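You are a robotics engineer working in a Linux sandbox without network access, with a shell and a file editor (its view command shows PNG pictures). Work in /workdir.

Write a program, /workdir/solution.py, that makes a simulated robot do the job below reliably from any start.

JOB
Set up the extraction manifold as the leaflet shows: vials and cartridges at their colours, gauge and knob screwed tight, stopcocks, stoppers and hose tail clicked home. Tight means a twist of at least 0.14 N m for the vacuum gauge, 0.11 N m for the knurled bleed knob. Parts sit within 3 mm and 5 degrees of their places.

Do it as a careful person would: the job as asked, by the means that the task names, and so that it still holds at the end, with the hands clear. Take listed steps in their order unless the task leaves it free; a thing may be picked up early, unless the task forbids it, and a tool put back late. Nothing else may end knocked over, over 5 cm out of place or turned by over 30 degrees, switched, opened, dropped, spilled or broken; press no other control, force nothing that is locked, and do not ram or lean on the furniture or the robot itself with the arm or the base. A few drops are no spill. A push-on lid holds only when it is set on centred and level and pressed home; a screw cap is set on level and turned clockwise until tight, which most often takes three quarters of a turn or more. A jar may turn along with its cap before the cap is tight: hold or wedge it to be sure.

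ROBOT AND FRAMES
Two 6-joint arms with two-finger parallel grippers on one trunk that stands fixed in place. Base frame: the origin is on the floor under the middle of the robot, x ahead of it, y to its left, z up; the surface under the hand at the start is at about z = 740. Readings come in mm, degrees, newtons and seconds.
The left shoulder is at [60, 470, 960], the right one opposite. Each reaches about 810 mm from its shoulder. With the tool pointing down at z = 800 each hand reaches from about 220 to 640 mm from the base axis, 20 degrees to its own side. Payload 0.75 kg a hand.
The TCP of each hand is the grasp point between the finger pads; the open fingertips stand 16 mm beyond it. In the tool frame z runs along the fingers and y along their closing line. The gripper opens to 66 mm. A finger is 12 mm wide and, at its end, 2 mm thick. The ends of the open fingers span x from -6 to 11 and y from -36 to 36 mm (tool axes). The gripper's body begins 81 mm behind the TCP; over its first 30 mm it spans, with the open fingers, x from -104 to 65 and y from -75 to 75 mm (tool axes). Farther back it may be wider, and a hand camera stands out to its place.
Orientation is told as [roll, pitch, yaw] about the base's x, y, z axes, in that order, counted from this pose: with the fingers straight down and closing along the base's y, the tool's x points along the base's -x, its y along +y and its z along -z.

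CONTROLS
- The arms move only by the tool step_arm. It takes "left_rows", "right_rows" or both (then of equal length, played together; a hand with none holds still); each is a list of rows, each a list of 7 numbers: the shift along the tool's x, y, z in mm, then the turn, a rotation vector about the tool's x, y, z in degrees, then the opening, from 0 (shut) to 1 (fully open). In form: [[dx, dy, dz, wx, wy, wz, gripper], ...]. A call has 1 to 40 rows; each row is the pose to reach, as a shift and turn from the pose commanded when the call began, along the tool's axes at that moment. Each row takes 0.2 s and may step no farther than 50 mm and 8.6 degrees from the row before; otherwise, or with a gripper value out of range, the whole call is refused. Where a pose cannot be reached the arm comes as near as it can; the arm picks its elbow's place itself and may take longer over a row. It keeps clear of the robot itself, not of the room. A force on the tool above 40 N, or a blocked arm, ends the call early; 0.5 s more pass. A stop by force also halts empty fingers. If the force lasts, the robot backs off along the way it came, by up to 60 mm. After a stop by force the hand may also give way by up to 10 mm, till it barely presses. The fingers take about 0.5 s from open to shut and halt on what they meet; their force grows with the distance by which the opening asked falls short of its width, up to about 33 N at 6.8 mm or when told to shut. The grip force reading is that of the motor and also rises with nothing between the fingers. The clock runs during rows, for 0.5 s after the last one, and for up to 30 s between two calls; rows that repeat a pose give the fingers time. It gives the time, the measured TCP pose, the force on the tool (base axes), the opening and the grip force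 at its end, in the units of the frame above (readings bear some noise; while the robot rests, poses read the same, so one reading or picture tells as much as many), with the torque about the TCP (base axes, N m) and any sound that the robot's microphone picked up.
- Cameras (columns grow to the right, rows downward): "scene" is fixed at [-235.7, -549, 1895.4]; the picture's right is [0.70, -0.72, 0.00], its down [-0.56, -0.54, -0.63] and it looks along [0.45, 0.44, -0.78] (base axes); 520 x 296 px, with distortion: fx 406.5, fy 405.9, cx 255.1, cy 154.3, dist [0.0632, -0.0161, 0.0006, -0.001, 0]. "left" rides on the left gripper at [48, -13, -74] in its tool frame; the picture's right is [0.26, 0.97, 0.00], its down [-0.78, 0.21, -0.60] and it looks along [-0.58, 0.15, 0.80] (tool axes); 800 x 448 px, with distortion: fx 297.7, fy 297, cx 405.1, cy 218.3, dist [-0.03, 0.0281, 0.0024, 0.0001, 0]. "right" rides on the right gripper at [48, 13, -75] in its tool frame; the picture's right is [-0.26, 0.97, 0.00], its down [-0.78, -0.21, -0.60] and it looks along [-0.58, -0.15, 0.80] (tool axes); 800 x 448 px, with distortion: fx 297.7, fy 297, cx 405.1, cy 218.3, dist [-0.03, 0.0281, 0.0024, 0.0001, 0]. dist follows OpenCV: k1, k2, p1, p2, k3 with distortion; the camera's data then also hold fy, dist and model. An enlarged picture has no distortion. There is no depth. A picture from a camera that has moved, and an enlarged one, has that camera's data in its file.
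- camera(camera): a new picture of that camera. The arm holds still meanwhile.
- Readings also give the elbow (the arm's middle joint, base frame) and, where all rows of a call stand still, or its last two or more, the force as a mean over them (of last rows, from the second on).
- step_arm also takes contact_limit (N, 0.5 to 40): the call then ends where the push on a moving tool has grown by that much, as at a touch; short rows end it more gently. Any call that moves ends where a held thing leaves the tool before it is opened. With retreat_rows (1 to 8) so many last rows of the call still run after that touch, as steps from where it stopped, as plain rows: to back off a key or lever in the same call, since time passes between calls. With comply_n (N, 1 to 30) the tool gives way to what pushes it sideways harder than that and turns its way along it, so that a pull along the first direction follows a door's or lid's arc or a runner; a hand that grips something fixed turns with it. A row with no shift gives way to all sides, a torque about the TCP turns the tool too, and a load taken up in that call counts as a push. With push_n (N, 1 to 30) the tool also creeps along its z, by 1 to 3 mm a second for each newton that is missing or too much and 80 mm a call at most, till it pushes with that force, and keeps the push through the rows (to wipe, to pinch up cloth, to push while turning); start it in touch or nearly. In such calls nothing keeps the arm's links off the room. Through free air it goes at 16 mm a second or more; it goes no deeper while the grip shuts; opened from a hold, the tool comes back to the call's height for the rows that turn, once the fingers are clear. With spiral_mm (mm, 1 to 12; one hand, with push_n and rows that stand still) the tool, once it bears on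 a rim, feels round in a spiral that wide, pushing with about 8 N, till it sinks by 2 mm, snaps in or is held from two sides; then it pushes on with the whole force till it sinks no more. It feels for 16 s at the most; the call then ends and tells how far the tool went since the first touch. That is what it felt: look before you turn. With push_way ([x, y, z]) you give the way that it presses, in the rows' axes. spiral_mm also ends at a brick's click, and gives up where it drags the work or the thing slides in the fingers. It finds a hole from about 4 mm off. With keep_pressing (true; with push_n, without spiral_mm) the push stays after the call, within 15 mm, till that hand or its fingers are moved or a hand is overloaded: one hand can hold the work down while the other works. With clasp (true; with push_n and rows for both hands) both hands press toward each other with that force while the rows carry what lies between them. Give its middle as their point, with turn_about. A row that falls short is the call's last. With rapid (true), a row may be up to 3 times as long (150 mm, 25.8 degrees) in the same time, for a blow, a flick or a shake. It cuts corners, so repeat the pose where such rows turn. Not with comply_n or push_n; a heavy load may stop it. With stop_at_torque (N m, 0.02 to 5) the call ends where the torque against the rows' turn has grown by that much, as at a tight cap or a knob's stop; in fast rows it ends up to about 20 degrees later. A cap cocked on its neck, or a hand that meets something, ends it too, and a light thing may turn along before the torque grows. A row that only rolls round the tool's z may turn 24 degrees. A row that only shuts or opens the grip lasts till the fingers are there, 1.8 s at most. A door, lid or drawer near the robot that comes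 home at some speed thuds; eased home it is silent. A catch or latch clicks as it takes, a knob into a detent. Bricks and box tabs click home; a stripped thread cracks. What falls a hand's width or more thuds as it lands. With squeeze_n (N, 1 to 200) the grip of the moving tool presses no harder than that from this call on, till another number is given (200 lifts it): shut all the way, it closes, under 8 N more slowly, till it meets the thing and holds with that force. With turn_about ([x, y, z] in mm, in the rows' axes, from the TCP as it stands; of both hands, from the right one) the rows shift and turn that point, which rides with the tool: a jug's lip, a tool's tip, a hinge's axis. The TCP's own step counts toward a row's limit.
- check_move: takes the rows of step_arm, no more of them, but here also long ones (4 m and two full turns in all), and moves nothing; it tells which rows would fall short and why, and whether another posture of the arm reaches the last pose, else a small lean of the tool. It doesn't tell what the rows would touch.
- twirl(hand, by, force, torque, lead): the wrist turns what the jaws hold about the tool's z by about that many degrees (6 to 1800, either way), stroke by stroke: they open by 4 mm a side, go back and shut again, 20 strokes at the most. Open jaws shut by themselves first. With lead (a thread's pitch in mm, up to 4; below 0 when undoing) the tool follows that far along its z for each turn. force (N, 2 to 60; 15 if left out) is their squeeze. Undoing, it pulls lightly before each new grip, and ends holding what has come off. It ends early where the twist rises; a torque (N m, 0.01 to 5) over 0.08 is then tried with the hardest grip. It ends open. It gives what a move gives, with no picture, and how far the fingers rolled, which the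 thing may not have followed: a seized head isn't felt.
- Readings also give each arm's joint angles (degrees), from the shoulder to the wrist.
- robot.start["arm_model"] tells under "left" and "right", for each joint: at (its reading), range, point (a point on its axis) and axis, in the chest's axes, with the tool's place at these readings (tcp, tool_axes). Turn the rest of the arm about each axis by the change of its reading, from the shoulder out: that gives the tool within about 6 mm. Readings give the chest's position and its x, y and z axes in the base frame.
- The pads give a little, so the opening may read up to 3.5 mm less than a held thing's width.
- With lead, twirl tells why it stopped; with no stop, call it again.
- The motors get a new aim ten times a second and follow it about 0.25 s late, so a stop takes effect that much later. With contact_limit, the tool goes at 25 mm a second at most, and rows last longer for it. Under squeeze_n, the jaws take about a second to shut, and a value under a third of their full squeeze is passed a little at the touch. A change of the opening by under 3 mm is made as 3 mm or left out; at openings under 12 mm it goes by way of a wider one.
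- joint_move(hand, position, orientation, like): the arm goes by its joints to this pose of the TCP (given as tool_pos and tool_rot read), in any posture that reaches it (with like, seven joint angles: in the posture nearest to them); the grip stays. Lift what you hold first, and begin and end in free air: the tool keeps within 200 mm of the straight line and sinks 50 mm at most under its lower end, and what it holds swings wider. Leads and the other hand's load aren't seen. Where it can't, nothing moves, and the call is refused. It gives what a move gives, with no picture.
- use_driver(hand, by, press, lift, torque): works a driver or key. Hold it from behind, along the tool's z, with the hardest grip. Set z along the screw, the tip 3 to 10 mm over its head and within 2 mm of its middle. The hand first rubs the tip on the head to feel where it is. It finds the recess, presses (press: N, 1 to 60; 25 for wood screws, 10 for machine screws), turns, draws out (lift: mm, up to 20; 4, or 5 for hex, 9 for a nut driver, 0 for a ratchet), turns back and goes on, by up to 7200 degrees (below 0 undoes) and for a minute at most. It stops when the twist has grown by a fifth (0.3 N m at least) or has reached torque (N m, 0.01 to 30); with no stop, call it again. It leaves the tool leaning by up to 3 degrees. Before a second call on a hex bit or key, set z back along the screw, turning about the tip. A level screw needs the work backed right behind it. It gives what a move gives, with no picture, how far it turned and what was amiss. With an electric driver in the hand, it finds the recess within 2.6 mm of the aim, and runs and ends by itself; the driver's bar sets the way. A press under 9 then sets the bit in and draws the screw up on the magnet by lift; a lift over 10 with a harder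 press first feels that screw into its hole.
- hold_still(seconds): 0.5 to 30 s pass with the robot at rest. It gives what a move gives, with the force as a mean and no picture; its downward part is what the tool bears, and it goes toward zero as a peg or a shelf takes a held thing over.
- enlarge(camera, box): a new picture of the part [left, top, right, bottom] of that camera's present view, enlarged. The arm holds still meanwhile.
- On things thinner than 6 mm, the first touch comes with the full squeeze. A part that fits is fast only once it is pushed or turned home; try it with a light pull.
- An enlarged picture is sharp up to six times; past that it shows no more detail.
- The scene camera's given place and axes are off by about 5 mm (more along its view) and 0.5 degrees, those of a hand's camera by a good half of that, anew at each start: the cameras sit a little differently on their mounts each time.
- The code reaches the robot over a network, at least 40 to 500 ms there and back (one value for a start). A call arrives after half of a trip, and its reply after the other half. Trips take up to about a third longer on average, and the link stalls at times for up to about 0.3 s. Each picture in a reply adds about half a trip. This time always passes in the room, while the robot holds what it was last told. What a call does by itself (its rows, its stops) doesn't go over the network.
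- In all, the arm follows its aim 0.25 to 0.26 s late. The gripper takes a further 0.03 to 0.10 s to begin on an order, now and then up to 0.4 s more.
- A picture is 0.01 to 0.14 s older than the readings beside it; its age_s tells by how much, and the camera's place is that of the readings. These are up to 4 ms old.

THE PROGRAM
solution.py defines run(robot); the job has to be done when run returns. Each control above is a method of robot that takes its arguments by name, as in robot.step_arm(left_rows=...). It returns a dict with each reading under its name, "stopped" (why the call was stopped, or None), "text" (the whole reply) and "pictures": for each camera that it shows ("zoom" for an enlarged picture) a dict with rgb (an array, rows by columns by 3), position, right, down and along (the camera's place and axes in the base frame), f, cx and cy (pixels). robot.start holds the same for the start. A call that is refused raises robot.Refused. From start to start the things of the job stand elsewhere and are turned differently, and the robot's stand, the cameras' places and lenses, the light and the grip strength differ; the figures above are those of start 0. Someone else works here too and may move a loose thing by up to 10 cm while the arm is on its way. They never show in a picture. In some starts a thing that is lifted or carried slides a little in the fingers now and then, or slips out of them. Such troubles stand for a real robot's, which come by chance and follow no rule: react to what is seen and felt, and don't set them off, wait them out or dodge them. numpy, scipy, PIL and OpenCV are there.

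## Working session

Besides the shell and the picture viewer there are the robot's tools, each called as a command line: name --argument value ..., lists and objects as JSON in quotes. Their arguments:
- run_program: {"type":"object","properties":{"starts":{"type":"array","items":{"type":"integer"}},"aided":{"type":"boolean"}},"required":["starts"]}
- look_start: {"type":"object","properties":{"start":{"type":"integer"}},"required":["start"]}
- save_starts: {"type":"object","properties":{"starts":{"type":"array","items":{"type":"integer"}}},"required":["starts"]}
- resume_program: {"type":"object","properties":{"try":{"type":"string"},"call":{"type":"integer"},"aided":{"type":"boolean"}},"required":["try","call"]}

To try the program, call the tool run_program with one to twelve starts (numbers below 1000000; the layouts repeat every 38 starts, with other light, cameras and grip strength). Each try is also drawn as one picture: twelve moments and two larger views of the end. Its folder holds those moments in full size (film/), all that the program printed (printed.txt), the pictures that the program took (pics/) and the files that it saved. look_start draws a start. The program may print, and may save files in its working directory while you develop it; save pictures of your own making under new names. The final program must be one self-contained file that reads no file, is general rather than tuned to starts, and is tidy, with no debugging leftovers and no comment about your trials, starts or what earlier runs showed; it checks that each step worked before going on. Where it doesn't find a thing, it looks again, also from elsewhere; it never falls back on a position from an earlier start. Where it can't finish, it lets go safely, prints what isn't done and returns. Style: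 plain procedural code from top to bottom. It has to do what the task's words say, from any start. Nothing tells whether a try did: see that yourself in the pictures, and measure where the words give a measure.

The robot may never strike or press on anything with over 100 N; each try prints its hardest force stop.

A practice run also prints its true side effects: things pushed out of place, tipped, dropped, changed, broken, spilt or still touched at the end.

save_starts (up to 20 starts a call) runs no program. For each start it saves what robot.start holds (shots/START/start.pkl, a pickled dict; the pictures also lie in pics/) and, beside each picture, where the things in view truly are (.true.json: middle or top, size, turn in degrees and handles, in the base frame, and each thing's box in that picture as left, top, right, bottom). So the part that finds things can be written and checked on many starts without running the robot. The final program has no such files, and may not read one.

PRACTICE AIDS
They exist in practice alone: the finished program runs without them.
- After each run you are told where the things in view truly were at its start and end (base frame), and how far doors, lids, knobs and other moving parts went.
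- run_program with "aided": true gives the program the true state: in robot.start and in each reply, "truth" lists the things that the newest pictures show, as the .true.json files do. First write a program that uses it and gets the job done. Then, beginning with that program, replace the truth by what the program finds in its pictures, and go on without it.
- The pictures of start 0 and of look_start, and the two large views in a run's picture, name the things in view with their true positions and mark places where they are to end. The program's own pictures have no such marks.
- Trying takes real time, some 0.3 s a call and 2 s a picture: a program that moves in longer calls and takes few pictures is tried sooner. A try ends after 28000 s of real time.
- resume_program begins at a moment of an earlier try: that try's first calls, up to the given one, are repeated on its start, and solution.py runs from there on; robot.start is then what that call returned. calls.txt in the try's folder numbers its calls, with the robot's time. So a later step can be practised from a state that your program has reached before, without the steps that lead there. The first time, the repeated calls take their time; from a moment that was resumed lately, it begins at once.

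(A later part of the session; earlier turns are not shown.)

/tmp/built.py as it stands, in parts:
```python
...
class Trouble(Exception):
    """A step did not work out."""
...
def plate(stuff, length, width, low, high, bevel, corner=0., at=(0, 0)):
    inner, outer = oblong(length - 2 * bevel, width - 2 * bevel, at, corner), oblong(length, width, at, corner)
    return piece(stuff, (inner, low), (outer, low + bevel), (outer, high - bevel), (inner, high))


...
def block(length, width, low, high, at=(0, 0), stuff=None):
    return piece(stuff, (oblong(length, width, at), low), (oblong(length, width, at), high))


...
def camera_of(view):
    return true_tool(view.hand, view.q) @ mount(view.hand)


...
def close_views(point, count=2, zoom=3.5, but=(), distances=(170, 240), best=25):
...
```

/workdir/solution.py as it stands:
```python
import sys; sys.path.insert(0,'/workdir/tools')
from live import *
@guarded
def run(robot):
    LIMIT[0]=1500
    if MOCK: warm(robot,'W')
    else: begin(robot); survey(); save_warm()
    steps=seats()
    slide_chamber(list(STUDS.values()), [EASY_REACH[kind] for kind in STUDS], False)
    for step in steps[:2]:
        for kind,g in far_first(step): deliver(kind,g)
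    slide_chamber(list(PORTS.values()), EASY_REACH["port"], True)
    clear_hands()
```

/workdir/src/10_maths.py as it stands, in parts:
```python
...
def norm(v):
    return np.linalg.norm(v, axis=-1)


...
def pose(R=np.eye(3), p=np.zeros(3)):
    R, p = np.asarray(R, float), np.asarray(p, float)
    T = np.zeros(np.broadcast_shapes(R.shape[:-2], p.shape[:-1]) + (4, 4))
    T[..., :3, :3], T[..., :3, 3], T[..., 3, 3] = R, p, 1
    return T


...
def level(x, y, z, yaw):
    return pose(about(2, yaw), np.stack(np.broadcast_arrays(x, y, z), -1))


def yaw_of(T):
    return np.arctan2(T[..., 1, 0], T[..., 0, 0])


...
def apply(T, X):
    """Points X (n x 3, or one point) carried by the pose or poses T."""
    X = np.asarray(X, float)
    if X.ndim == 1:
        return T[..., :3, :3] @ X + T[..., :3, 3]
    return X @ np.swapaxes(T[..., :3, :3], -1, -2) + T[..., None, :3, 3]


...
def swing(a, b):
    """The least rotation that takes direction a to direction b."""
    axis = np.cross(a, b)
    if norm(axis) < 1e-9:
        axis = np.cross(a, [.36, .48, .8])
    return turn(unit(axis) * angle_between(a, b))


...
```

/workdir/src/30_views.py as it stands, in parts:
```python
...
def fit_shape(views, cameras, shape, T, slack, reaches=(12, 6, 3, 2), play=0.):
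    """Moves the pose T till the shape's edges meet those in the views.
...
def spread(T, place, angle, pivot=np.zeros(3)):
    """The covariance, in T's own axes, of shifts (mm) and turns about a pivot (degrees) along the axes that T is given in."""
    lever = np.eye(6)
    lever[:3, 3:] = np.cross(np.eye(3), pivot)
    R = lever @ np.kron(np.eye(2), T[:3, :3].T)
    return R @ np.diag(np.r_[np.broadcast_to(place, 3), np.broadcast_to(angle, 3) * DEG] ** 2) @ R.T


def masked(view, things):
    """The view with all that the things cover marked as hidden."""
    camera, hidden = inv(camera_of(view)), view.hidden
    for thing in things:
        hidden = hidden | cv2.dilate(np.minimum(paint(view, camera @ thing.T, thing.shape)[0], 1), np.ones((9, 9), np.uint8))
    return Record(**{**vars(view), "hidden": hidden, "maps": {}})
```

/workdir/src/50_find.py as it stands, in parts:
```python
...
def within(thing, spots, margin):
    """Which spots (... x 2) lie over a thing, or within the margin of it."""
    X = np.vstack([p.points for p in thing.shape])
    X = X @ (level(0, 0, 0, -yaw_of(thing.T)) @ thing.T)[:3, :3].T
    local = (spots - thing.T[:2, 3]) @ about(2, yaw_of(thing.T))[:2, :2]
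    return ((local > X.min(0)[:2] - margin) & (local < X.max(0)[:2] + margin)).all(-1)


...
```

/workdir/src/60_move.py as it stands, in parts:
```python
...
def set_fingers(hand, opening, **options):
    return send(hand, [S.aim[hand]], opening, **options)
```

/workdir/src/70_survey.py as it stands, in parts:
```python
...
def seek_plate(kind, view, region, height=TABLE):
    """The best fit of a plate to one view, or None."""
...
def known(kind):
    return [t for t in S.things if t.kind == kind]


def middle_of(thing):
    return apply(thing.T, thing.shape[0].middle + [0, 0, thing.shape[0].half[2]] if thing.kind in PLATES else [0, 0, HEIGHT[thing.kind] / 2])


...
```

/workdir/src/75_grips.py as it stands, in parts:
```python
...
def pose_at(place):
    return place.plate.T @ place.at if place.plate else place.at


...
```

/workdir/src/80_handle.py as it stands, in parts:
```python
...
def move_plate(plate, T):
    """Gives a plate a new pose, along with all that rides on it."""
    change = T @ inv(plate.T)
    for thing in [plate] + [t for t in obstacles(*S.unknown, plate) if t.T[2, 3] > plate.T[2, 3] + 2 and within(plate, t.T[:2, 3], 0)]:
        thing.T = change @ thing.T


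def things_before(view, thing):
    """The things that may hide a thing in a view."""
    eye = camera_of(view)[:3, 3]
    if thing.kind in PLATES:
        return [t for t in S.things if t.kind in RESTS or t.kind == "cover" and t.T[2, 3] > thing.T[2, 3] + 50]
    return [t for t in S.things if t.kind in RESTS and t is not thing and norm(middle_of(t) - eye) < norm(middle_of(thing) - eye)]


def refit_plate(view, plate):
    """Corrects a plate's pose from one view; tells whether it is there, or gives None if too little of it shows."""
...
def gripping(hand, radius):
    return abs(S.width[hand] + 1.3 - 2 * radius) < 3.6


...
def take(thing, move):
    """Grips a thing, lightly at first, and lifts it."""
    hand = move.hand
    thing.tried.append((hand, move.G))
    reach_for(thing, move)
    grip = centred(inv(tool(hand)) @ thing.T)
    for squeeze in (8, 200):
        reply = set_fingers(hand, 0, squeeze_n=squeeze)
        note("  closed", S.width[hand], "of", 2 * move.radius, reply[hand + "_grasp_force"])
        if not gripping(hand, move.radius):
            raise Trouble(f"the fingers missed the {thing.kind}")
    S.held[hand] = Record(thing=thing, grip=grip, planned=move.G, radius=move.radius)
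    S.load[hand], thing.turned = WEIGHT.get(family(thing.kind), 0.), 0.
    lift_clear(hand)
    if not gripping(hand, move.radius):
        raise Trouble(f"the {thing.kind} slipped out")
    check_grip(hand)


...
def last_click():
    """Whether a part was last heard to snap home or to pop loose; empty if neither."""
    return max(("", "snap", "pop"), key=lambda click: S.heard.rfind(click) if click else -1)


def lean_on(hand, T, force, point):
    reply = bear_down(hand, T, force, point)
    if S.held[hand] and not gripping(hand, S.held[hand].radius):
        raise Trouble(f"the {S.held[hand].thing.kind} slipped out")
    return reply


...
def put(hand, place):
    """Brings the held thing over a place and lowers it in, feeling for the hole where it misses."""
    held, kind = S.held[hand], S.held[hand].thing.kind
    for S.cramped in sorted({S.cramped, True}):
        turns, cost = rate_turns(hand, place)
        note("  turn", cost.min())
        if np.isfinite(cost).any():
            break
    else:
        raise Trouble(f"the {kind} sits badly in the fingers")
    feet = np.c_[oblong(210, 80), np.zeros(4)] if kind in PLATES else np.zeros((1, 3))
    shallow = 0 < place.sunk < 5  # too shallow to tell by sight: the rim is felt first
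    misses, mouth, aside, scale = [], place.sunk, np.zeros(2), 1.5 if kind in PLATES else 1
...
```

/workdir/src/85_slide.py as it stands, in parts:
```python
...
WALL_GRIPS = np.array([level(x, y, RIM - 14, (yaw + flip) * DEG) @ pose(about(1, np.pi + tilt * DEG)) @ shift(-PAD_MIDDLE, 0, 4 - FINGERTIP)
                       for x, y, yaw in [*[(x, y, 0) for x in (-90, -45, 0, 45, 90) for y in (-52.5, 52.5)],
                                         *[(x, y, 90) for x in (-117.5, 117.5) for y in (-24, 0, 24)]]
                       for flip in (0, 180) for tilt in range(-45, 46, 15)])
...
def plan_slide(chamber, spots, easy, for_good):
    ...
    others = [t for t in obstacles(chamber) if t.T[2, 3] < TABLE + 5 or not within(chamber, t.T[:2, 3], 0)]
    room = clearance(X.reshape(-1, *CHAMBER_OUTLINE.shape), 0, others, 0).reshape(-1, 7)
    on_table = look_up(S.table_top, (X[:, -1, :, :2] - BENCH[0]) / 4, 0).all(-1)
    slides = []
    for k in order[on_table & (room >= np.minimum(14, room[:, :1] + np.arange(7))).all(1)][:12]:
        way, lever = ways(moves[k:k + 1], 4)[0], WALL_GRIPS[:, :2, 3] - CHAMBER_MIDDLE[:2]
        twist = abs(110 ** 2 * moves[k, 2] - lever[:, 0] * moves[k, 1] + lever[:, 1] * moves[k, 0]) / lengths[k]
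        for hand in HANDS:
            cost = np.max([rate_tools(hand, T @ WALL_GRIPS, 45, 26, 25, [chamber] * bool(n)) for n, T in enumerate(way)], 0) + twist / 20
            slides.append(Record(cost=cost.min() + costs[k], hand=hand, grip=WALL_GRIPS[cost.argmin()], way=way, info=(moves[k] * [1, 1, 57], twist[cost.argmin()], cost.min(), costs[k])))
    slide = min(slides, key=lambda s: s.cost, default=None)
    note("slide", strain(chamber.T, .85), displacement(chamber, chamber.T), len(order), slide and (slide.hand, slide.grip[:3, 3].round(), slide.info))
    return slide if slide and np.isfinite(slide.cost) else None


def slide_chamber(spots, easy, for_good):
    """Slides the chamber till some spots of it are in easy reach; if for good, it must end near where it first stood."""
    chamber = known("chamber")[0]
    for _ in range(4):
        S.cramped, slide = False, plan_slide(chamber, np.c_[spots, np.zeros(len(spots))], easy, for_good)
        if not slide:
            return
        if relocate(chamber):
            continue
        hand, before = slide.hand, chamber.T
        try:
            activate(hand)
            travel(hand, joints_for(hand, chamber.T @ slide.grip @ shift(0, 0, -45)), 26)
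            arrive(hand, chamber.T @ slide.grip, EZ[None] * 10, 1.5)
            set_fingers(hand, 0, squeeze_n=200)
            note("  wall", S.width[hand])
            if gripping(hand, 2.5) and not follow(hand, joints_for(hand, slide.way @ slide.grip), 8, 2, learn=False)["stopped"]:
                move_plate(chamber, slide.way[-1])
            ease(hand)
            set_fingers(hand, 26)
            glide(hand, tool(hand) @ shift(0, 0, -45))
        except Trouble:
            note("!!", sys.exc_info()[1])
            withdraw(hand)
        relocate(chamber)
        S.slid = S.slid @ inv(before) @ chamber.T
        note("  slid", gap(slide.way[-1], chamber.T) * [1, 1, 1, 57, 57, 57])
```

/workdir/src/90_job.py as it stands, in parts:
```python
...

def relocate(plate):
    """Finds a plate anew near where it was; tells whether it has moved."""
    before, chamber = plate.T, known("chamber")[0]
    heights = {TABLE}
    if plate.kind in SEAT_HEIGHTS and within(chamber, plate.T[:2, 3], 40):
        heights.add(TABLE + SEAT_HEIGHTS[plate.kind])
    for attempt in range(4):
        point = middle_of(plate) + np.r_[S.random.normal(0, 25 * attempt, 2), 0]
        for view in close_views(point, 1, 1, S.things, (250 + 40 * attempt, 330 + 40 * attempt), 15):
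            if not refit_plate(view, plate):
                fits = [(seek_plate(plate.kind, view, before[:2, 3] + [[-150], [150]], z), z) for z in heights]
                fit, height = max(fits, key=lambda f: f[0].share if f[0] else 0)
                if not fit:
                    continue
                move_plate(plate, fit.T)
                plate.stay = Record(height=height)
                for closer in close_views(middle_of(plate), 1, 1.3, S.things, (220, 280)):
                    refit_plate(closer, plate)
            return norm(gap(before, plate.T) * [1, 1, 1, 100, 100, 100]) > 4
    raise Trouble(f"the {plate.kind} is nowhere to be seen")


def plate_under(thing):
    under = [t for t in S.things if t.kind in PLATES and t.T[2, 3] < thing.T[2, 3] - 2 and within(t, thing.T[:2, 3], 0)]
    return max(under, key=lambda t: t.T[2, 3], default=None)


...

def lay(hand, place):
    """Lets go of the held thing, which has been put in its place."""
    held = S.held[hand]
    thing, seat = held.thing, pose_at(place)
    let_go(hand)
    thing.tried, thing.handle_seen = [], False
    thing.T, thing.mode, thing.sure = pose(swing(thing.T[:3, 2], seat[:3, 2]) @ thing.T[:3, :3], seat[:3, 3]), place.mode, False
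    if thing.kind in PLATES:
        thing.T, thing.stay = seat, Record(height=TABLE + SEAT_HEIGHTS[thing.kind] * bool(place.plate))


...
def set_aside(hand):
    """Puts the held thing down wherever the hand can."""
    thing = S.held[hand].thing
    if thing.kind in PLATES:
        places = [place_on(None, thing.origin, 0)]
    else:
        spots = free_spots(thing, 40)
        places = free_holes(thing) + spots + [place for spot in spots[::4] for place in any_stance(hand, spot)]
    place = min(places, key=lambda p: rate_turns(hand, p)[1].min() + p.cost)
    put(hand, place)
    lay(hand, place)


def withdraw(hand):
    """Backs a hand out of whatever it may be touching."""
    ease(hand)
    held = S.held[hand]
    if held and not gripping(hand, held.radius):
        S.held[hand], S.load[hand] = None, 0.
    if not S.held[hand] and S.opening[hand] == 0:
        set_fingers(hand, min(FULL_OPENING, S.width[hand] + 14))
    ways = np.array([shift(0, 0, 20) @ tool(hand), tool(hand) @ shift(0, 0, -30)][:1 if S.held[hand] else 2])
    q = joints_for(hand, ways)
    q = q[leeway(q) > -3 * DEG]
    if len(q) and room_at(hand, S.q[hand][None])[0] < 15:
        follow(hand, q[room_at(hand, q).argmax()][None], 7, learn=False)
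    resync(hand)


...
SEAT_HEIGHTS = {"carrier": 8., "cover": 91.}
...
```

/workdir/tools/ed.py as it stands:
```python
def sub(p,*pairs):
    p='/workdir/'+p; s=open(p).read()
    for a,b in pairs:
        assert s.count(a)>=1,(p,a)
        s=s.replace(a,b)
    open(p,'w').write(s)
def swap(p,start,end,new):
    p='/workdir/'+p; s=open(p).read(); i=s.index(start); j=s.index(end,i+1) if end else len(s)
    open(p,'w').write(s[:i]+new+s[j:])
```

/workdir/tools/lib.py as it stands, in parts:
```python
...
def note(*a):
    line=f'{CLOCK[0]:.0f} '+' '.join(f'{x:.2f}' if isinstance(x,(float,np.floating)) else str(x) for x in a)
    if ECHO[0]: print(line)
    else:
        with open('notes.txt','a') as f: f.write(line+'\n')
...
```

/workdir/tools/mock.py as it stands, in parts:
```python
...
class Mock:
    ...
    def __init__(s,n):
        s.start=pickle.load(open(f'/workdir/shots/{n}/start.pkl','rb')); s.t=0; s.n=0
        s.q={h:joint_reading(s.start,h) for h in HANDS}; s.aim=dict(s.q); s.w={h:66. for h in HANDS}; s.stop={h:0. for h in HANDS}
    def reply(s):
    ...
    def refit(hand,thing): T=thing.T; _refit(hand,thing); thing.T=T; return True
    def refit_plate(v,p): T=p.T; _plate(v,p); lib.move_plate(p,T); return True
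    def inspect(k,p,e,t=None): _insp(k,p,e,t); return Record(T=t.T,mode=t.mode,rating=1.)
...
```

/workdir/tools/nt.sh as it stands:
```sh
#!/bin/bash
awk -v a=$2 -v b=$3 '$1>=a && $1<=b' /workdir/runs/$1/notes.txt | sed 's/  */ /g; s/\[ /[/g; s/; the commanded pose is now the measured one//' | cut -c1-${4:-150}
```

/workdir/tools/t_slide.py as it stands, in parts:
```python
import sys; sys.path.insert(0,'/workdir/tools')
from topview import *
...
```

View /workdir/v/a.png

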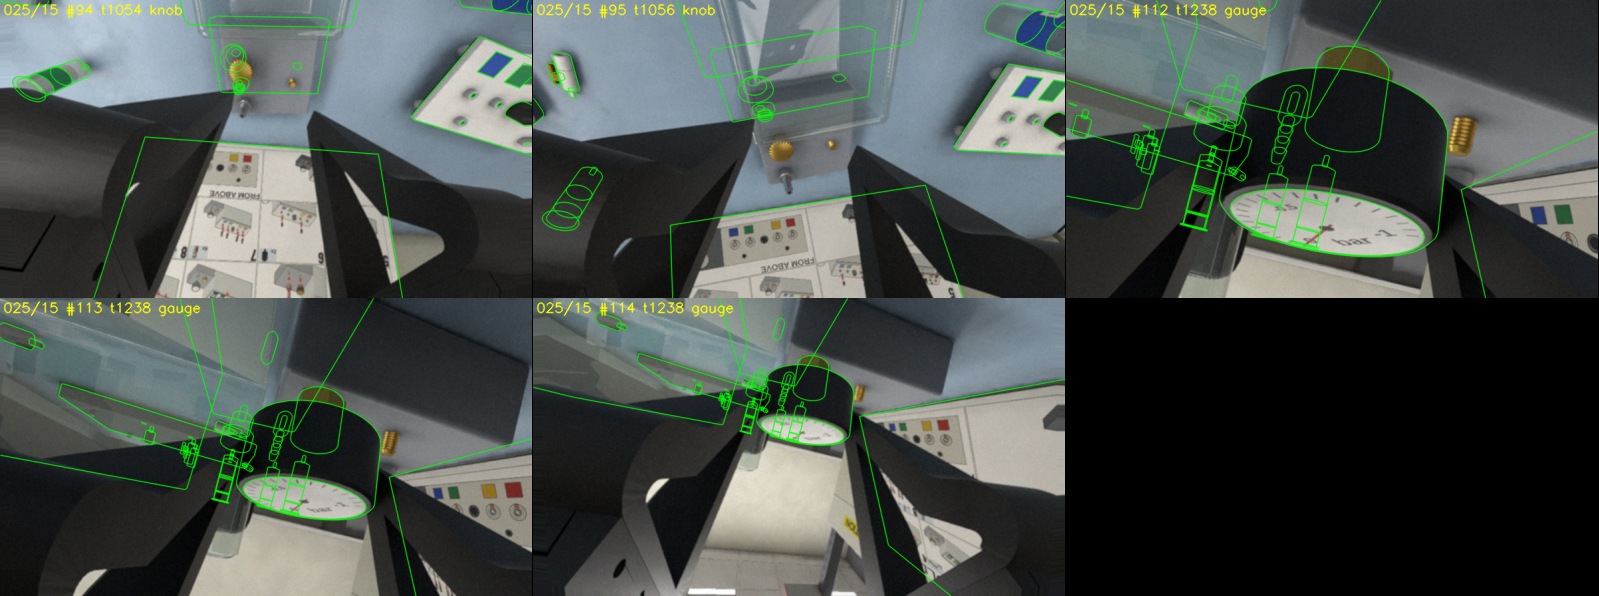

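View /workdir/v/m.png

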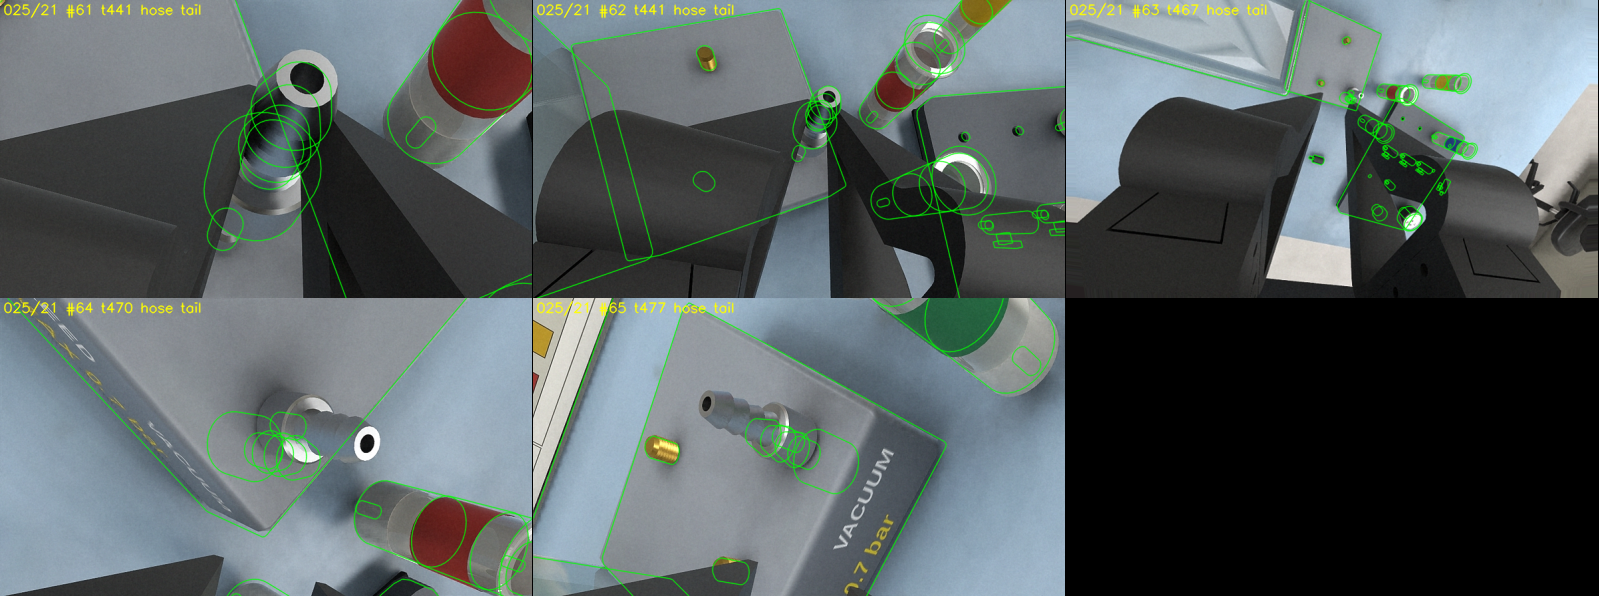

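```bash
cd /workdir; tools/nt.sh 025_start15 445 1056 140 | grep 'refit knob\|stroke knob\|!!' | cut -c1-90; tools/nt.sh 025_start15 445 1056 140 | grep ' stroke [0-9]' | awk 'NR%8==1'; grep -h 'refit hose' runs/02*/notes.txt | sed 's/  */ /g' | awk '{printf "%s(z%s) ", $5, $NF}'; sed -n '/^def seek_plate/,/^def settle/p' src/70_survey.py
```

```text
450 refit knob 0.90 0.90 148 [-1.43 -0.81 1.16] [-2.04 0.02 1.17] [-0. -0.02 1. 759.73]
496 refit knob 0.88 0.88 150 [0.71 0.02 0.28] [-0.83 0.01 0.25] [-0. -0.01 1. 788.14]
496 stroke knob left 17.90 30.00 10 False
504 refit knob 0.90 0.90 138 [0.76 -0.02 -0.02] [-0.18 0.78 -3.03] [-0.01 -0. 1. 788.02]
527 refit knob 0.90 0.90 176 [-0.28 -0.06 0.33] [0.18 0.2 -3.43] [-0. 0. 1. 788.17]
549 refit knob 0.88 0.88 178 [-0.19 0. 0.4 ] [0.21 -0.16 2.31] [0. 0. 1. 787.93]
571 refit knob 0.88 0.88 177 [0.24 0.09 0.36] [0.09 -0.37 -1.36] [0.01 0. 1. 787.57]
592 refit knob 0.85 0.85 175 [0.12 0.02 0.39] [0.43 -0.01 -3.94] [-0. 0.01 1. 787.28]
614 refit knob 0.85 0.85 178 [-0.06 0.49 0.2 ] [0.15 1.18 -1.48] [-0.02 0. 1. 786.78]
636 refit knob 0.85 0.85 176 [-0. 0. 0.32] [-0.24 -0.44 0.46] [0.01 -0. 1. 786.59]
658 refit knob 0.84 0.84 175 [-0.15 0.17 0.26] [-0.38 -0.38 1.73] [0.01 -0.01 1. 786.22]
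680 refit knob 0.86 0.86 175 [-0.03 0.12 0.42] [0. -0.44 2.35] [0.01 -0. 1. 786.06]
701 refit knob 0.86 0.86 174 [0.18 -0.06 0.18] [-0.07 1. -2.11] [-0.02 -0. 1. 785.51]
723 refit knob 0.80 0.80 177 [0.07 -0.06 0.41] [-0.4 -0.44 1.33] [0.01 -0.01 1. 785.43]
744 refit knob 0.81 0.81 176 [0.2 0. 0.41] [-0.69 -0.33 3.88] [0.01 -0.01 1. 785.12]
766 refit knob 0.86 0.86 174 [-0.18 0.07 0.47] [0.17 -0.22 -2.14] [0. 0. 1. 784.87]
787 refit knob 0.83 0.83 179 [-0.06 0.07 0.42] [0.25 0.6 -0.94] [-0.01 0. 1. 784.5 ]
809 refit knob 0.83 0.83 174 [0.07 -0.58 0.45] [0.1 -0.32 -1.42] [0.01 0. 1. 784.22]
831 refit knob 0.81 0.81 176 [-0.14 0.06 0.36] [0.12 1.59 -0.78] [-0.03 0. 1. 783.81]
852 refit knob 0.80 0.80 175 [0.47 -0.35 0.34] [-0.52 -0.54 1.59] [0.01 -0.01 1. 783.49]
874 refit knob 0.81 0.81 176 [-0.32 0.06 0.48] [0.01 -0.6 1.22] [0.01 0. 1. 783.31]
896 refit knob 0.79 0.79 175 [-0.11 -0.16 0.26] [0.01 1.31 1.92] [-0.02 0. 1. 782.78]
917 refit knob 0.73 0.73 176 [0.18 -0.36 0.45] [-0.06 -0.59 -1.01] [0.01 -0. 1. 782.66]
939 refit knob 0.78 0.78 177 [-0.12 0.2 0.45] [0.23 0.48 -2.84] [-0.01 0. 1. 782.34]
961 refit knob 0.79 0.79 176 [0.14 -0.25 0.55] [0.12 -0.39 4.11] [0.01 0. 1. 782.13]
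983 refit knob 0.73 0.73 173 [1.54 -0.11 0.36] [-0.22 0.21 -1.49] [-0. -0. 1. 781.63]
1005 refit knob 0.70 0.70 176 [2.31 0.75 0.47] [-0.29 -0.63 1.13] [0.01 -0.01 1. 781.42]
1027 refit knob 0.65 0.65 177 [6. 4.03 0.65] [-0.47 -0.34 1.03] [0.01 -0.01 1. 781.29]
511 stroke 0.00 short -0.01 [-0.09, -0.18, -0.01] [8.5, -8.4, -4.5] [0.84 0.19 -0.18] 39.60 0.00
568 stroke 210.00 short 1.04 [0.34, 0.32, 0.26] [16.9, -15.6, -1.5] [0.85 -0.18 0.15] 24.60 33.30
626 stroke 450.00 short 0.19 [0.49, 0.14, 0.12] [17.2, -13.9, -2.2] [0.74 -0.53 1.58] 24.60 33.10
685 stroke 690.00 short 3.05 [0.85, 0.9, 0.8] [19.8, -17.5, -1.4] [0.73 -0.47 0.41] 24.60 32.60
741 stroke 930.00 short 0.48 [-0.09, -0.11, 0.08] [0.4, 0.1, -6.4] [0.87 -0.19 3.35] 24.40 33.30
799 stroke 1170.00 short 3.79 [1.1, 1.14, 1.09] [22.5, -19.2, -2.1] [0.59 -0.71 0.68] 24.60 32.90
857 stroke 1410.00 short 3.41 [0.77, 0.85, 1.04] [11.2, -10.9, -4.6] [0.69 -0.34 0.42] 24.60 32.70
914 stroke 1650.00 short 3.25 [0.96, 1.08, 0.95] [16.2, -14.6, -2.5] [0.35 -0.58 2.84] 24.60 33.00
973 stroke 1890.00 short 3.98 [0.85, 1.0, 1.14] [13.5, -12.4, 0.9] [1.22 -0.63 1.89] 24.60 32.80
1033 stroke 2130.00 short 8.64 [0.07, -0.62, -0.07] [14.4, -2.0, -2.2] [19.02 8.44 7.71] 24.40 33.20
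0.62(z-0.12]) 0.91(z]) 0.89(z]) 0.58(z-0.14]) 0.44(z-0.13]) 0.90(z-0.13]) 0.79(z]) 0.67(z-0.12]) 0.84(z]) 0.89(z-0.12]) 0.62(z]) 0.62(z]) 0.69(z-0.01]) 0.65(z-0.12]) 0.69(z-0.15]) 0.92(z]) 0.80(z-0.09]) 0.86(z]) 0.83(z-0.06]) 0.90(z-0.12]) 0.58(z-0.16]) 0.80(z-0.07]) 0.84(z]) 0.82(z]) 0.48(z749.88]) 0.87(z748.14]) 0.77(z780.72]) 0.79(z780.93]) 0.79(z749.07]) 0.73(z]) 0.87(z749.35]) 0.53(z749.48]) 0.60(z749.53]) 0.93(z780.3]) 0.70(z768.06]) 0.47(z749.91]) 0.85(z]) def seek_plate(kind, view, region, height=TABLE):
    """The best fit of a plate to one view, or None."""
    camera = camera_of(view)
    probes = [(stuff, weight, z + height, points) for stuff, weight, z, points in PATTERNS[kind]]
    fits = []
    for x, y, yaw, score in vote([view], probes, region, 4, np.arange(72) * 5 * DEG, 2, 40):
        for half_turn in (0, np.pi) if kind == "tray" else (0,):
            if score > .7:
                T = level(x, y, height, yaw + half_turn)
                fits.append(fit_shape([view], [camera], SHAPES[kind], T, spread(T, [15, 15, 30], 4), (14, 9, 5, 3, 2)))
    others = [t for t in S.things if t.kind in PLATES and t.kind != kind and t.T[2, 3] > height - 30 and not t.home]
    fits = [f for f in fits if f.counts[0] > 50 and f.share > (.7 if kind in ("cover", "carrier") else .55)
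            and abs(f.T[2, 3] - height) < 30 and all(norm(f.T[:2, 3] - t.T[:2, 3]) > 70 for t in others)]
    return max(fits, key=lambda f: f.share * f.counts[0] ** .3, default=None)


def record(view, plate, fit):
    note_sighting(view, plate, inv(camera_of(view)) @ fit.T, fit.firmness)
    calibrate()
    for thing in S.things:
        if thing.kind in PLATES:
            thing.T = thing.stay.T


def sight_plate(view, plate):
    """Finds a known plate in a view and calibrates with it; tells whether it was seen."""
    wide = not S.calibrated
    fit = fit_shape([view], [camera_of(view)], plate.shape, plate.T, spread(plate.T, 12, 3), (20, 12, 6, 3, 2) if wide else (8, 4, 2))
    if fit.share < .55 and fit.counts[0] > 50:
        fit = seek_plate(plate.kind, view, plate.T[:2, 3] + [[-120], [120]], plate.stay.height) or fit
    seen = fit.share > .55 and fit.counts[0] > 50 and norm(gap(plate.T, fit.T)[3:]) < 9 * DEG
    if seen:
        record(view, plate, fit)
    note("sight", view.hand, plate.kind, fit.share, fit.counts[0], S.sightings[-1].misfit, gap(plate.T, fit.T) * [1, 1, 1, 57, 57, 57])
    return seen


def new_thing(kind):
    return Record(kind=kind, shape=SHAPES[kind], home=None, tried=[], sure=False, fast=False, handle_seen=False, turned=0.)


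def known(kind):
    return [t for t in S.things if t.kind == kind]


def middle_of(thing):
    return apply(thing.T, thing.shape[0].middle + [0, 0, thing.shape[0].half[2]] if thing.kind in PLATES else [0, 0, HEIGHT[thing.kind] / 2])


def find_plates():
    """Overlooks the bench from high up till the four plates are found."""
    spots = {"left": [(420, 560), (430, 200), (600, 450), (300, 450), (480, 0), (450, 750)],
             "right": [(400, -200), (450, 50), (500, -350), (350, -80), (450, 200), (300, -300)]}
    for hand in HANDS:
        views = [view_point(hand, np.array([*spot, TABLE]), (430, 480), 1, steepest=25) for spot in spots[hand][:2]]
        learn_colours(hand, table_gain([v for v in views if v]))
        for spot in spots[hand]:
            if sight_fingers(hand):
                break
            view_point(hand, np.array([*spot, TABLE]), (300, 400), 1, steepest=25)
        S.views += [v for v in views if v]
    for attempt in range(12):
        for kind in PLATES:
            if not known(kind):
                fits = [(seek_plate(kind, v, BENCH), v) for v in S.views[-4 if attempt == 0 else -2:]]
                fits = [(fit, v) for fit, v in fits if fit]
                if fits:
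                    fit, view = max(fits, key=lambda f: f[0].share * f[0].counts[0] ** .3)
                    plate = new_thing(kind)
                    settle(plate, fit.T)
                    S.things.append(plate)
                    note("found", kind, attempt, view.hand, fit.share, fit.counts, fit.T[:3, 3], yaw_of(fit.T) / DEG)
                    record(view, plate, fit)
        if all(known(kind) for kind in PLATES):
            return
        for hand in HANDS:
            spot = spots[hand][(attempt + 2) % 6]
            S.views.append(view_point(hand, np.array([*spot, TABLE]), (330, 480), 1, steepest=30) or S.views[-1])
    raise Trouble("not found: " + ", ".join(kind for kind in PLATES if not known(kind)))


def calibrate_arm(hand, count):
    """Looks at the plates from many postures, each as unlike the earlier ones as can be."""
    plates = [t for t in S.things if t.kind in PLATES]
    choices = [(plate, q) for plate in plates
               for q in viewpoints(hand, middle_of(plate), (190, 300), 50, 400, [plate])[0][:80]]
    if not choices:
        return
    angles = np.array([q for _, q in choices]) * [1.5, 1.5, 1.5, 1, 1, .6]
    picks = [int(effort(hand, np.array([q for _, q in choices])).argmin())]
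    while len(picks) < count:
        taken = np.array([sum(choices[k][0] is plate for k in picks) for plate, _ in choices])
        picks.append(int((norm(angles[:, None] - angles[picks]).min(1) / (1 + .3 * taken)).argmax()))
    while picks:
        plate, q = choices[picks.pop(int(np.argmin([effort(hand, choices[k][1]) for k in picks])))]
        if got_to(hand, q):
            S.views.append(take_view(hand, middle_of(plate), 1.6))
            sight_plate(S.views[-1], plate)


def recalibrate():
    """Goes through all views again, now that it is known well where each plate should show in them."""
    fingers = [s for s in S.sightings if not s.plate]
    plates = [t for t in S.things if t.kind in PLATES]

    def fits(plate, T, reaches):
        for view in S.views:
            camera = camera_of(view)
            X = apply(inv(camera), middle_of(plate))
            if 60 < X[2] < 450 and not look_up(view.hidden, pixels(view, X[None]), 1)[0]:
                yield view, fit_shape([view], [camera], plate.shape, T, spread(T, 8, 2), reaches)

    tray = known("tray")[0]
    settle(tray, max((tray.T, tray.T @ level(0, 0, 0, np.pi)), key=lambda T: sum(f.share for _, f in fits(tray, T, (8, 4, 2)))))
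    for reaches in ((16, 9, 5, 3, 2), (6, 3, 2)):
        S.sightings = list(fingers)
        for plate in plates:
            for view, fit in fits(plate, plate.T, reaches):
                if fit.share > .63 and fit.counts[0] > 80:
                    note_sighting(view, plate, inv(camera_of(view)) @ fit.T, fit.firmness)
        calibrate(5)
        for plate in plates:
            plate.T = plate.stay.T
        note("misfit", len(S.sightings), np.percentile([s.misfit for s in S.sightings], [50, 80, 100]))


PARKING = {hand: np.array([270., 560 * SIDE[hand], 1080]) for hand in HANDS}


def park(hand):
    travel(hand, joints_for(hand, pose(about(2, SIDE[hand] * .5) @ TOOL_DOWN, PARKING[hand])), dwell=0)


def begin(robot):
    start = robot.start
    S.__dict__.clear()
    S.robot, S.random = robot, np.random.default_rng(1)
    S.q, S.width, S.aim, S.gain, S.likeness = {}, {}, {}, {}, {}
    S.trim = {h: np.zeros((2, 6)) for h in HANDS}
    S.errors = {h: np.zeros(len(ARM_SLACK)) for h in HANDS}
    S.held, S.load = dict.fromkeys(HANDS), dict.fromkeys(HANDS, 0.)
    S.adrift, S.heard, S.cramped = dict.fromkeys(HANDS, True), "", False
    S.things, S.views, S.sightings, S.calibrated, S.grips = [], [], [], False, {}
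    S.unknown = [Record(T=np.eye(4), shape=[block(700, 2000, 0, 875, (540, 0)), block(300, 1000, 0, 1025, (740, 150))])]
    S.slid = np.eye(4)
    take_readings(start)
    S.opening = dict.fromkeys(HANDS, FULL_OPENING)
    S.given_mount = {h: inv(tool_reading(start, h)) @ picture_pose(start["pictures"][h]) for h in HANDS}
    S.lens = {h: Record(f=start["pictures"][h]["f"], centre=np.array([start["pictures"][h][c] for c in ("cx", "cy")])) for h in HANDS}
    for hand in HANDS:
        resync(hand)
    for hand in HANDS:
        park(hand)
```

```bash
cd /workdir; cat > /tmp/e5.py <<'EOF'
import sys; sys.path.insert(0,'/workdir/tools')
from ed import *
sub('src/20_shapes.py',('[block(240, 5, 0, RIM, (0, y)) for y in (-52.5, 52.5)]','[block(240, 8, 0, RIM, (0, y)) for y in (-51, 51)]'),('[block(5, 110, 0, RIM, (x, 0)) for x in (-117.5, 117.5)]','[block(8, 110, 0, RIM, (x, 0)) for x in (-116, 116)]'))
sub('src/85_slide.py',('(-52.5, 52.5)','(-51, 51)'),('(-117.5, 117.5)','(-116, 116)'),('gripping(hand, 2.5)','gripping(hand, 4.3)'),(', 45, 26, 25,',', 45, 28, 25,'),('-45)), 26)','-45)), 28)'),('set_fingers(hand, 26)','set_fingers(hand, 28)'))
swap('src/90_job.py','def relocate','def plate_under','''def relocate(plate):
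    """Finds a plate anew near where it was; tells whether it has moved."""
    before, chamber = plate.T, known("chamber")[0]
    heights = {plate.stay.height, TABLE}
    if plate.kind in SEAT_HEIGHTS and within(chamber, plate.T[:2, 3], 40):
        heights.add(TABLE + SEAT_HEIGHTS[plate.kind])
    for attempt in range(5):
        point = middle_of(plate) + np.r_[S.random.normal(0, 25 * attempt, 2), 0]
        for view in close_views(point, 1, 1, S.things, (250 + 30 * attempt, 330 + 30 * attempt), 15):
            found = refit_plate(view, plate) or refit_plate(view, plate, 14)
            for height in heights if not found else ():
                fit = seek_plate(plate.kind, view, before[:2, 3] + [[-150], [150]], height)
                if fit and not found:
                    guess = Record(**{**vars(plate), "T": fit.T, "stay": Record(height=height)})
                    found = any(refit_plate(closer, guess, 6) for closer in close_views(middle_of(guess), 1, 1.3, S.things, (220, 280)))
                    if found:
                        move_plate(plate, guess.T)
                        plate.stay = guess.stay
            if found:
                return norm(gap(before, plate.T) * [1, 1, 1, 100, 100, 100]) > 4
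    raise Trouble(f"the {plate.kind} is nowhere to be seen")


''')
EOF
sed -n '/^def move_plate/,/^def refit(/p' src/80_handle.py; sed -n '/^def fit_shape/,/^def /p' src/30_views.py | head -40; sed -n '/^def settle/,/^def /p' src/*.py | head
```

```text
def move_plate(plate, T):
    """Gives a plate a new pose, along with all that rides on it."""
    change = T @ inv(plate.T)
    for thing in [plate] + [t for t in obstacles(*S.unknown, plate) if t.T[2, 3] > plate.T[2, 3] + 2 and within(plate, t.T[:2, 3], 0)]:
        thing.T = change @ thing.T


def things_before(view, thing):
    """The things that may hide a thing in a view."""
    eye = camera_of(view)[:3, 3]
    if thing.kind in PLATES:
        return [t for t in S.things if t.kind in RESTS or t.kind == "cover" and t.T[2, 3] > thing.T[2, 3] + 50]
    return [t for t in S.things if t.kind in RESTS and t is not thing and norm(middle_of(t) - eye) < norm(middle_of(thing) - eye)]


def refit_plate(view, plate):
    """Corrects a plate's pose from one view; tells whether it is there, or gives None if too little of it shows."""
    view, camera = masked(view, things_before(view, plate)), camera_of(view)
    start = level(*plate.T[:2, 3], plate.stay.height, yaw_of(plate.T)) if plate.T[2, 2] > np.cos(1.5 * DEG) else plate.T
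    first = np.clip(4 * view.f / norm(middle_of(plate) - camera[:3, 3]), 6, 40)
    fit = fit_shape([view], [camera], plate.shape, start, spread(start, [3, 3, 1.2], [.3, .3, 1.5]), np.geomspace(first, 2, 5))
    note("  plate", plate.kind, fit.share, fit.counts[0], gap(plate.T, fit.T) * [1, 1, 1, 57, 57, 57],
         "sd", np.sqrt(np.diag(np.linalg.inv(fit.firmness + 1e-3 * np.eye(6))))[[0, 1, 2, 5]] * [1, 1, 1, 57])
    if fit.counts[0] <= 40:
        return None
    if fit.share > .55:
        move_plate(plate, fit.T)
    return bool(fit.share > .55)


def refit(hand, thing):
def fit_shape(views, cameras, shape, T, slack, reaches=(12, 6, 3, 2), play=0.):
    """Moves the pose T till the shape's edges meet those in the views.

    slack (6 x 6) is the covariance of T, and play (mm) is by how much the views may disagree. Gives the pose, the share of the edges
    that agree with it in each view, and how firmly they hold it (6 x 6)."""
    first, prior, girth = T, np.linalg.inv(slack), shape[0].half[:2].max()
    for reach in reaches:
        found = [find_edges(v, inv(C) @ T, shape, reach) for v, C in zip(views, cameras)]
        for scale in (.6 * reach, .3 * reach, .18 * reach, .18 * reach):
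            firmness, pull, shares, counts = np.zeros((6, 6)), np.zeros(6), [], []
            for v, C, edges in zip(views, cameras, found):
                miss, J = edge_equations(v, inv(C) @ T, edges)
                w = edges.weight / (1 + (miss / scale) ** 2) ** 1.5 / max(.6, .4 * reach) ** 2
                own, sight, blur = J.T @ (J * w[:, None]), apply(inv(T), C[:3, 3]), np.zeros((6, 6))
                blur[:3, :3] = np.eye(3) * (.6 * play) ** 2 + np.outer(sight, sight) * (.07 / girth) ** 2  # sizes are not exact
                trust = np.linalg.inv(np.eye(6) + own @ blur)
                firmness += trust @ own
                pull += trust @ J.T @ (w * miss)
                shares.append((edges.weight * (abs(miss) < 1 + v.f / 900 + play * v.f / norm(T[:3, 3] - C[:3, 3]))).sum() / (len(miss) + 3))
                counts.append(len(miss))
            T = T @ nudge(np.linalg.solve(firmness + prior, pull - prior @ gap(first, T)))
    return Record(T=T, counts=np.array(counts), firmness=firmness,
                  share=np.dot(shares, counts) / (sum(counts) + 5))


def spread(T, place, angle, pivot=np.zeros(3)):
def settle(plate, T, height=TABLE, exact=True):
    """Notes that a plate has come to rest in a new place."""
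    plate.T = level(*T[:2, 3], height, yaw_of(T))
    plate.stay = Record(T=plate.T, height=height, slack=spread(plate.T, [100, 100, .3 if exact else 2], [.1, .1, 50] if exact else [1, 1, 50]))


def seek_plate(kind, view, region, height=TABLE):
```

```bash
cd /workdir; cat > /tmp/e5.py <<'EOF'
import sys; sys.path.insert(0,'/workdir/tools')
from ed import *
sub('src/20_shapes.py',('[block(240, 5, 0, RIM, (0, y)) for y in (-52.5, 52.5)]','[block(240, 8, 0, RIM, (0, y)) for y in (-51, 51)]'),('[block(5, 110, 0, RIM, (x, 0)) for x in (-117.5, 117.5)]','[block(8, 110, 0, RIM, (x, 0)) for x in (-116, 116)]'))
sub('src/85_slide.py',('(-52.5, 52.5)','(-51, 51)'),('(-117.5, 117.5)','(-116, 116)'),('gripping(hand, 2.5)','gripping(hand, 4.3)'),(', 45, 26, 25,',', 45, 28, 25,'),('-45)), 26)','-45)), 28)'),('set_fingers(hand, 26)','set_fingers(hand, 28)'))
swap('src/80_handle.py','def refit_plate','def refit(','''def fit_plate(view, plate, start, doubt):
    """Fits a plate to one view from a pose that may be so many mm off."""
    view, camera = masked(view, things_before(view, plate)), camera_of(view)
    first = np.clip((doubt + 1) * view.f / norm(middle_of(plate) - camera[:3, 3]), 6, 40)
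    slack = spread(start, [doubt, doubt, 1.2], [.3, .3, doubt / 2])
    fit = fit_shape([view], [camera], plate.shape, start, slack, np.geomspace(first, 2, 5))
    note("  plate", plate.kind, fit.share, fit.counts[0], gap(plate.T, fit.T) * [1, 1, 1, 57, 57, 57],
         "sd", np.sqrt(np.diag(np.linalg.inv(fit.firmness + 1e-3 * np.eye(6))))[[0, 1, 2, 5]] * [1, 1, 1, 57])
    fit.there = None if fit.counts[0] <= 40 else bool(fit.share > .55)
    return fit


def refit_plate(view, plate, doubt=3):
    """Corrects a plate's pose from one view; tells whether it is there, or gives None if too little of it shows."""
    lying_flat = plate.T[2, 2] > np.cos(1.5 * DEG)
    fit = fit_plate(view, plate, level(*plate.T[:2, 3], plate.stay.height, yaw_of(plate.T)) if lying_flat else plate.T, doubt)
    if fit.there:
        move_plate(plate, fit.T)
    return fit.there


''')
swap('src/90_job.py','def relocate','def plate_under','''def seek_nearby(view, plate):
    """Seeks a plate round its last place and makes sure of it in a closer view; tells whether it was found."""
    on_chamber = plate.kind in SEAT_HEIGHTS and within(known("chamber")[0], plate.T[:2, 3], 40)
    for height in [TABLE + SEAT_HEIGHTS[plate.kind], TABLE] if on_chamber else [TABLE]:
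        fit = seek_plate(plate.kind, view, plate.T[:2, 3] + [[-150], [150]], height)
        if fit:
            T = level(*fit.T[:2, 3], height, yaw_of(fit.T))
            for closer in close_views(apply(T @ inv(plate.T), middle_of(plate)), 1, 1.3, S.things, (220, 280)):
                fit = fit_plate(closer, plate, T, 10)
                if fit.there:
                    move_plate(plate, fit.T)
                    plate.stay = Record(height=height)
                    return True
    return False


def relocate(plate):
    """Finds a plate anew near where it was; tells whether it has moved."""
    before = plate.T
    for attempt in range(6):
        point = middle_of(plate) + np.r_[S.random.normal(0, 15 * attempt, 2), 0]
        for view in close_views(point, 1, 1, S.things, (250 + 25 * attempt, 330 + 25 * attempt), 15):
            if refit_plate(view, plate) or refit_plate(view, plate, 16) or seek_nearby(view, plate):
                return norm(gap(before, plate.T) * [1, 1, 1, 100, 100, 100]) > 4
    raise Trouble(f"the {plate.kind} is nowhere to be seen")


''')
sub('src/80_handle.py',('''    if S.held[hand] and not gripping(hand, S.held[hand].radius):
        raise''','''    if S.held[hand] and not gripping(hand, S.held[hand].radius) and last_click() != "snap":
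        raise'''),
('''    held, kind = S.held[hand], S.held[hand].thing.kind
''','''    held, kind = S.held[hand], S.held[hand].thing.kind
    held.place = place
'''),
('planned=move.G, radius=move.radius)','planned=move.G, radius=move.radius, place=move.place)'))
sub('src/90_job.py',('''        S.held[hand], S.load[hand] = None, 0.
    if not S.held[hand] and''','''        S.held[hand], S.load[hand] = None, 0.
        if norm((held.thing.T - pose_at(held.place))[:3, 3]) < 15:
            held.thing.T = dropped_into(held.place, held.thing)
    if not S.held[hand] and'''),
('''def lay(hand, place):''','''def dropped_into(place, thing):
    """The pose that a thing takes when it settles in a place that it is nearly in."""
    seat = pose_at(place)
    return pose(swing(thing.T[:3, 2], seat[:3, 2]) @ thing.T[:3, :3], seat[:3, 3])


def lay(hand, place):'''),
('''    held = S.held[hand]
    thing, seat = held.thing, pose_at(place)
''','''    thing = S.held[hand].thing
'''),
('pose(swing(thing.T[:3, 2], seat[:3, 2]) @ thing.T[:3, :3], seat[:3, 3]), place.mode, False','dropped_into(place, thing), place.mode, False'),
('thing.T, thing.stay = seat, Record','thing.T, thing.stay = pose_at(place), Record'))
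sub('tools/mock.py',('def refit_plate(v,p): T=p.T; _plate(v,p)','def refit_plate(v,p,*a): T=p.T; _plate(v,p,*a)'),('s.stop={h:0. for h in HANDS}','s.stop={h:7.8 for h in HANDS}'))
EOF
python /tmp/e5.py; sed -i 's/    if MOCK: warm(robot,.W.)/    if 1: warm(robot,"W")/; s/LIMIT\[0\]=1500/LIMIT[0]=1100/' solution.py; timeout 500 python tools/mock.py 21 | tail -5; grep 'slid\|!!\|wall' /tmp/m_start21/notes.txt | cut -c1-100
```

```text
cpu 30 calls 326 MB 188
mock time 749
8 slide 33.91 0.00 1500 ('left', array([ 89., -51., 114.]), (array([-80.77, -59.86, -39.98]), np.flo
24   wall 7.80
39   slid [ 0. -0.  0.  0.  0.  0.]
39 slide 1.00 2.01 0 None
654 slide 129.64 2.01 1184 ('left', array([116., -25., 114.]), (array([12.11, 75.45, 25.01]), np.flo
666   wall 24.80
675   slid [-37.89 -40.22  -0.    -0.    -0.   -25.01]
675 slide 129.64 2.01 1235 ('left', array([ 92., -51., 114.]), (array([24.8 , 81.13, 21.84]), np.flo
690   wall 24.80
697   slid [-49.42 -45.78  -0.    -0.     0.   -21.84]
697 slide 129.64 2.01 1208 ('left', array([116.,  -1., 114.]), (array([11.1 , 69.64, 20.78]), np.flo
712   wall 24.80
720   slid [-31.66 -41.85  -0.    -0.     0.   -20.78]
720 slide 129.65 2.01 1169 ('left', array([116.,  -1., 114.]), (array([18.33, 73.17, 20.62]), np.flo
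732   wall 24.80
741   slid [-39.54 -42.84  -0.    -0.     0.   -20.62]
```

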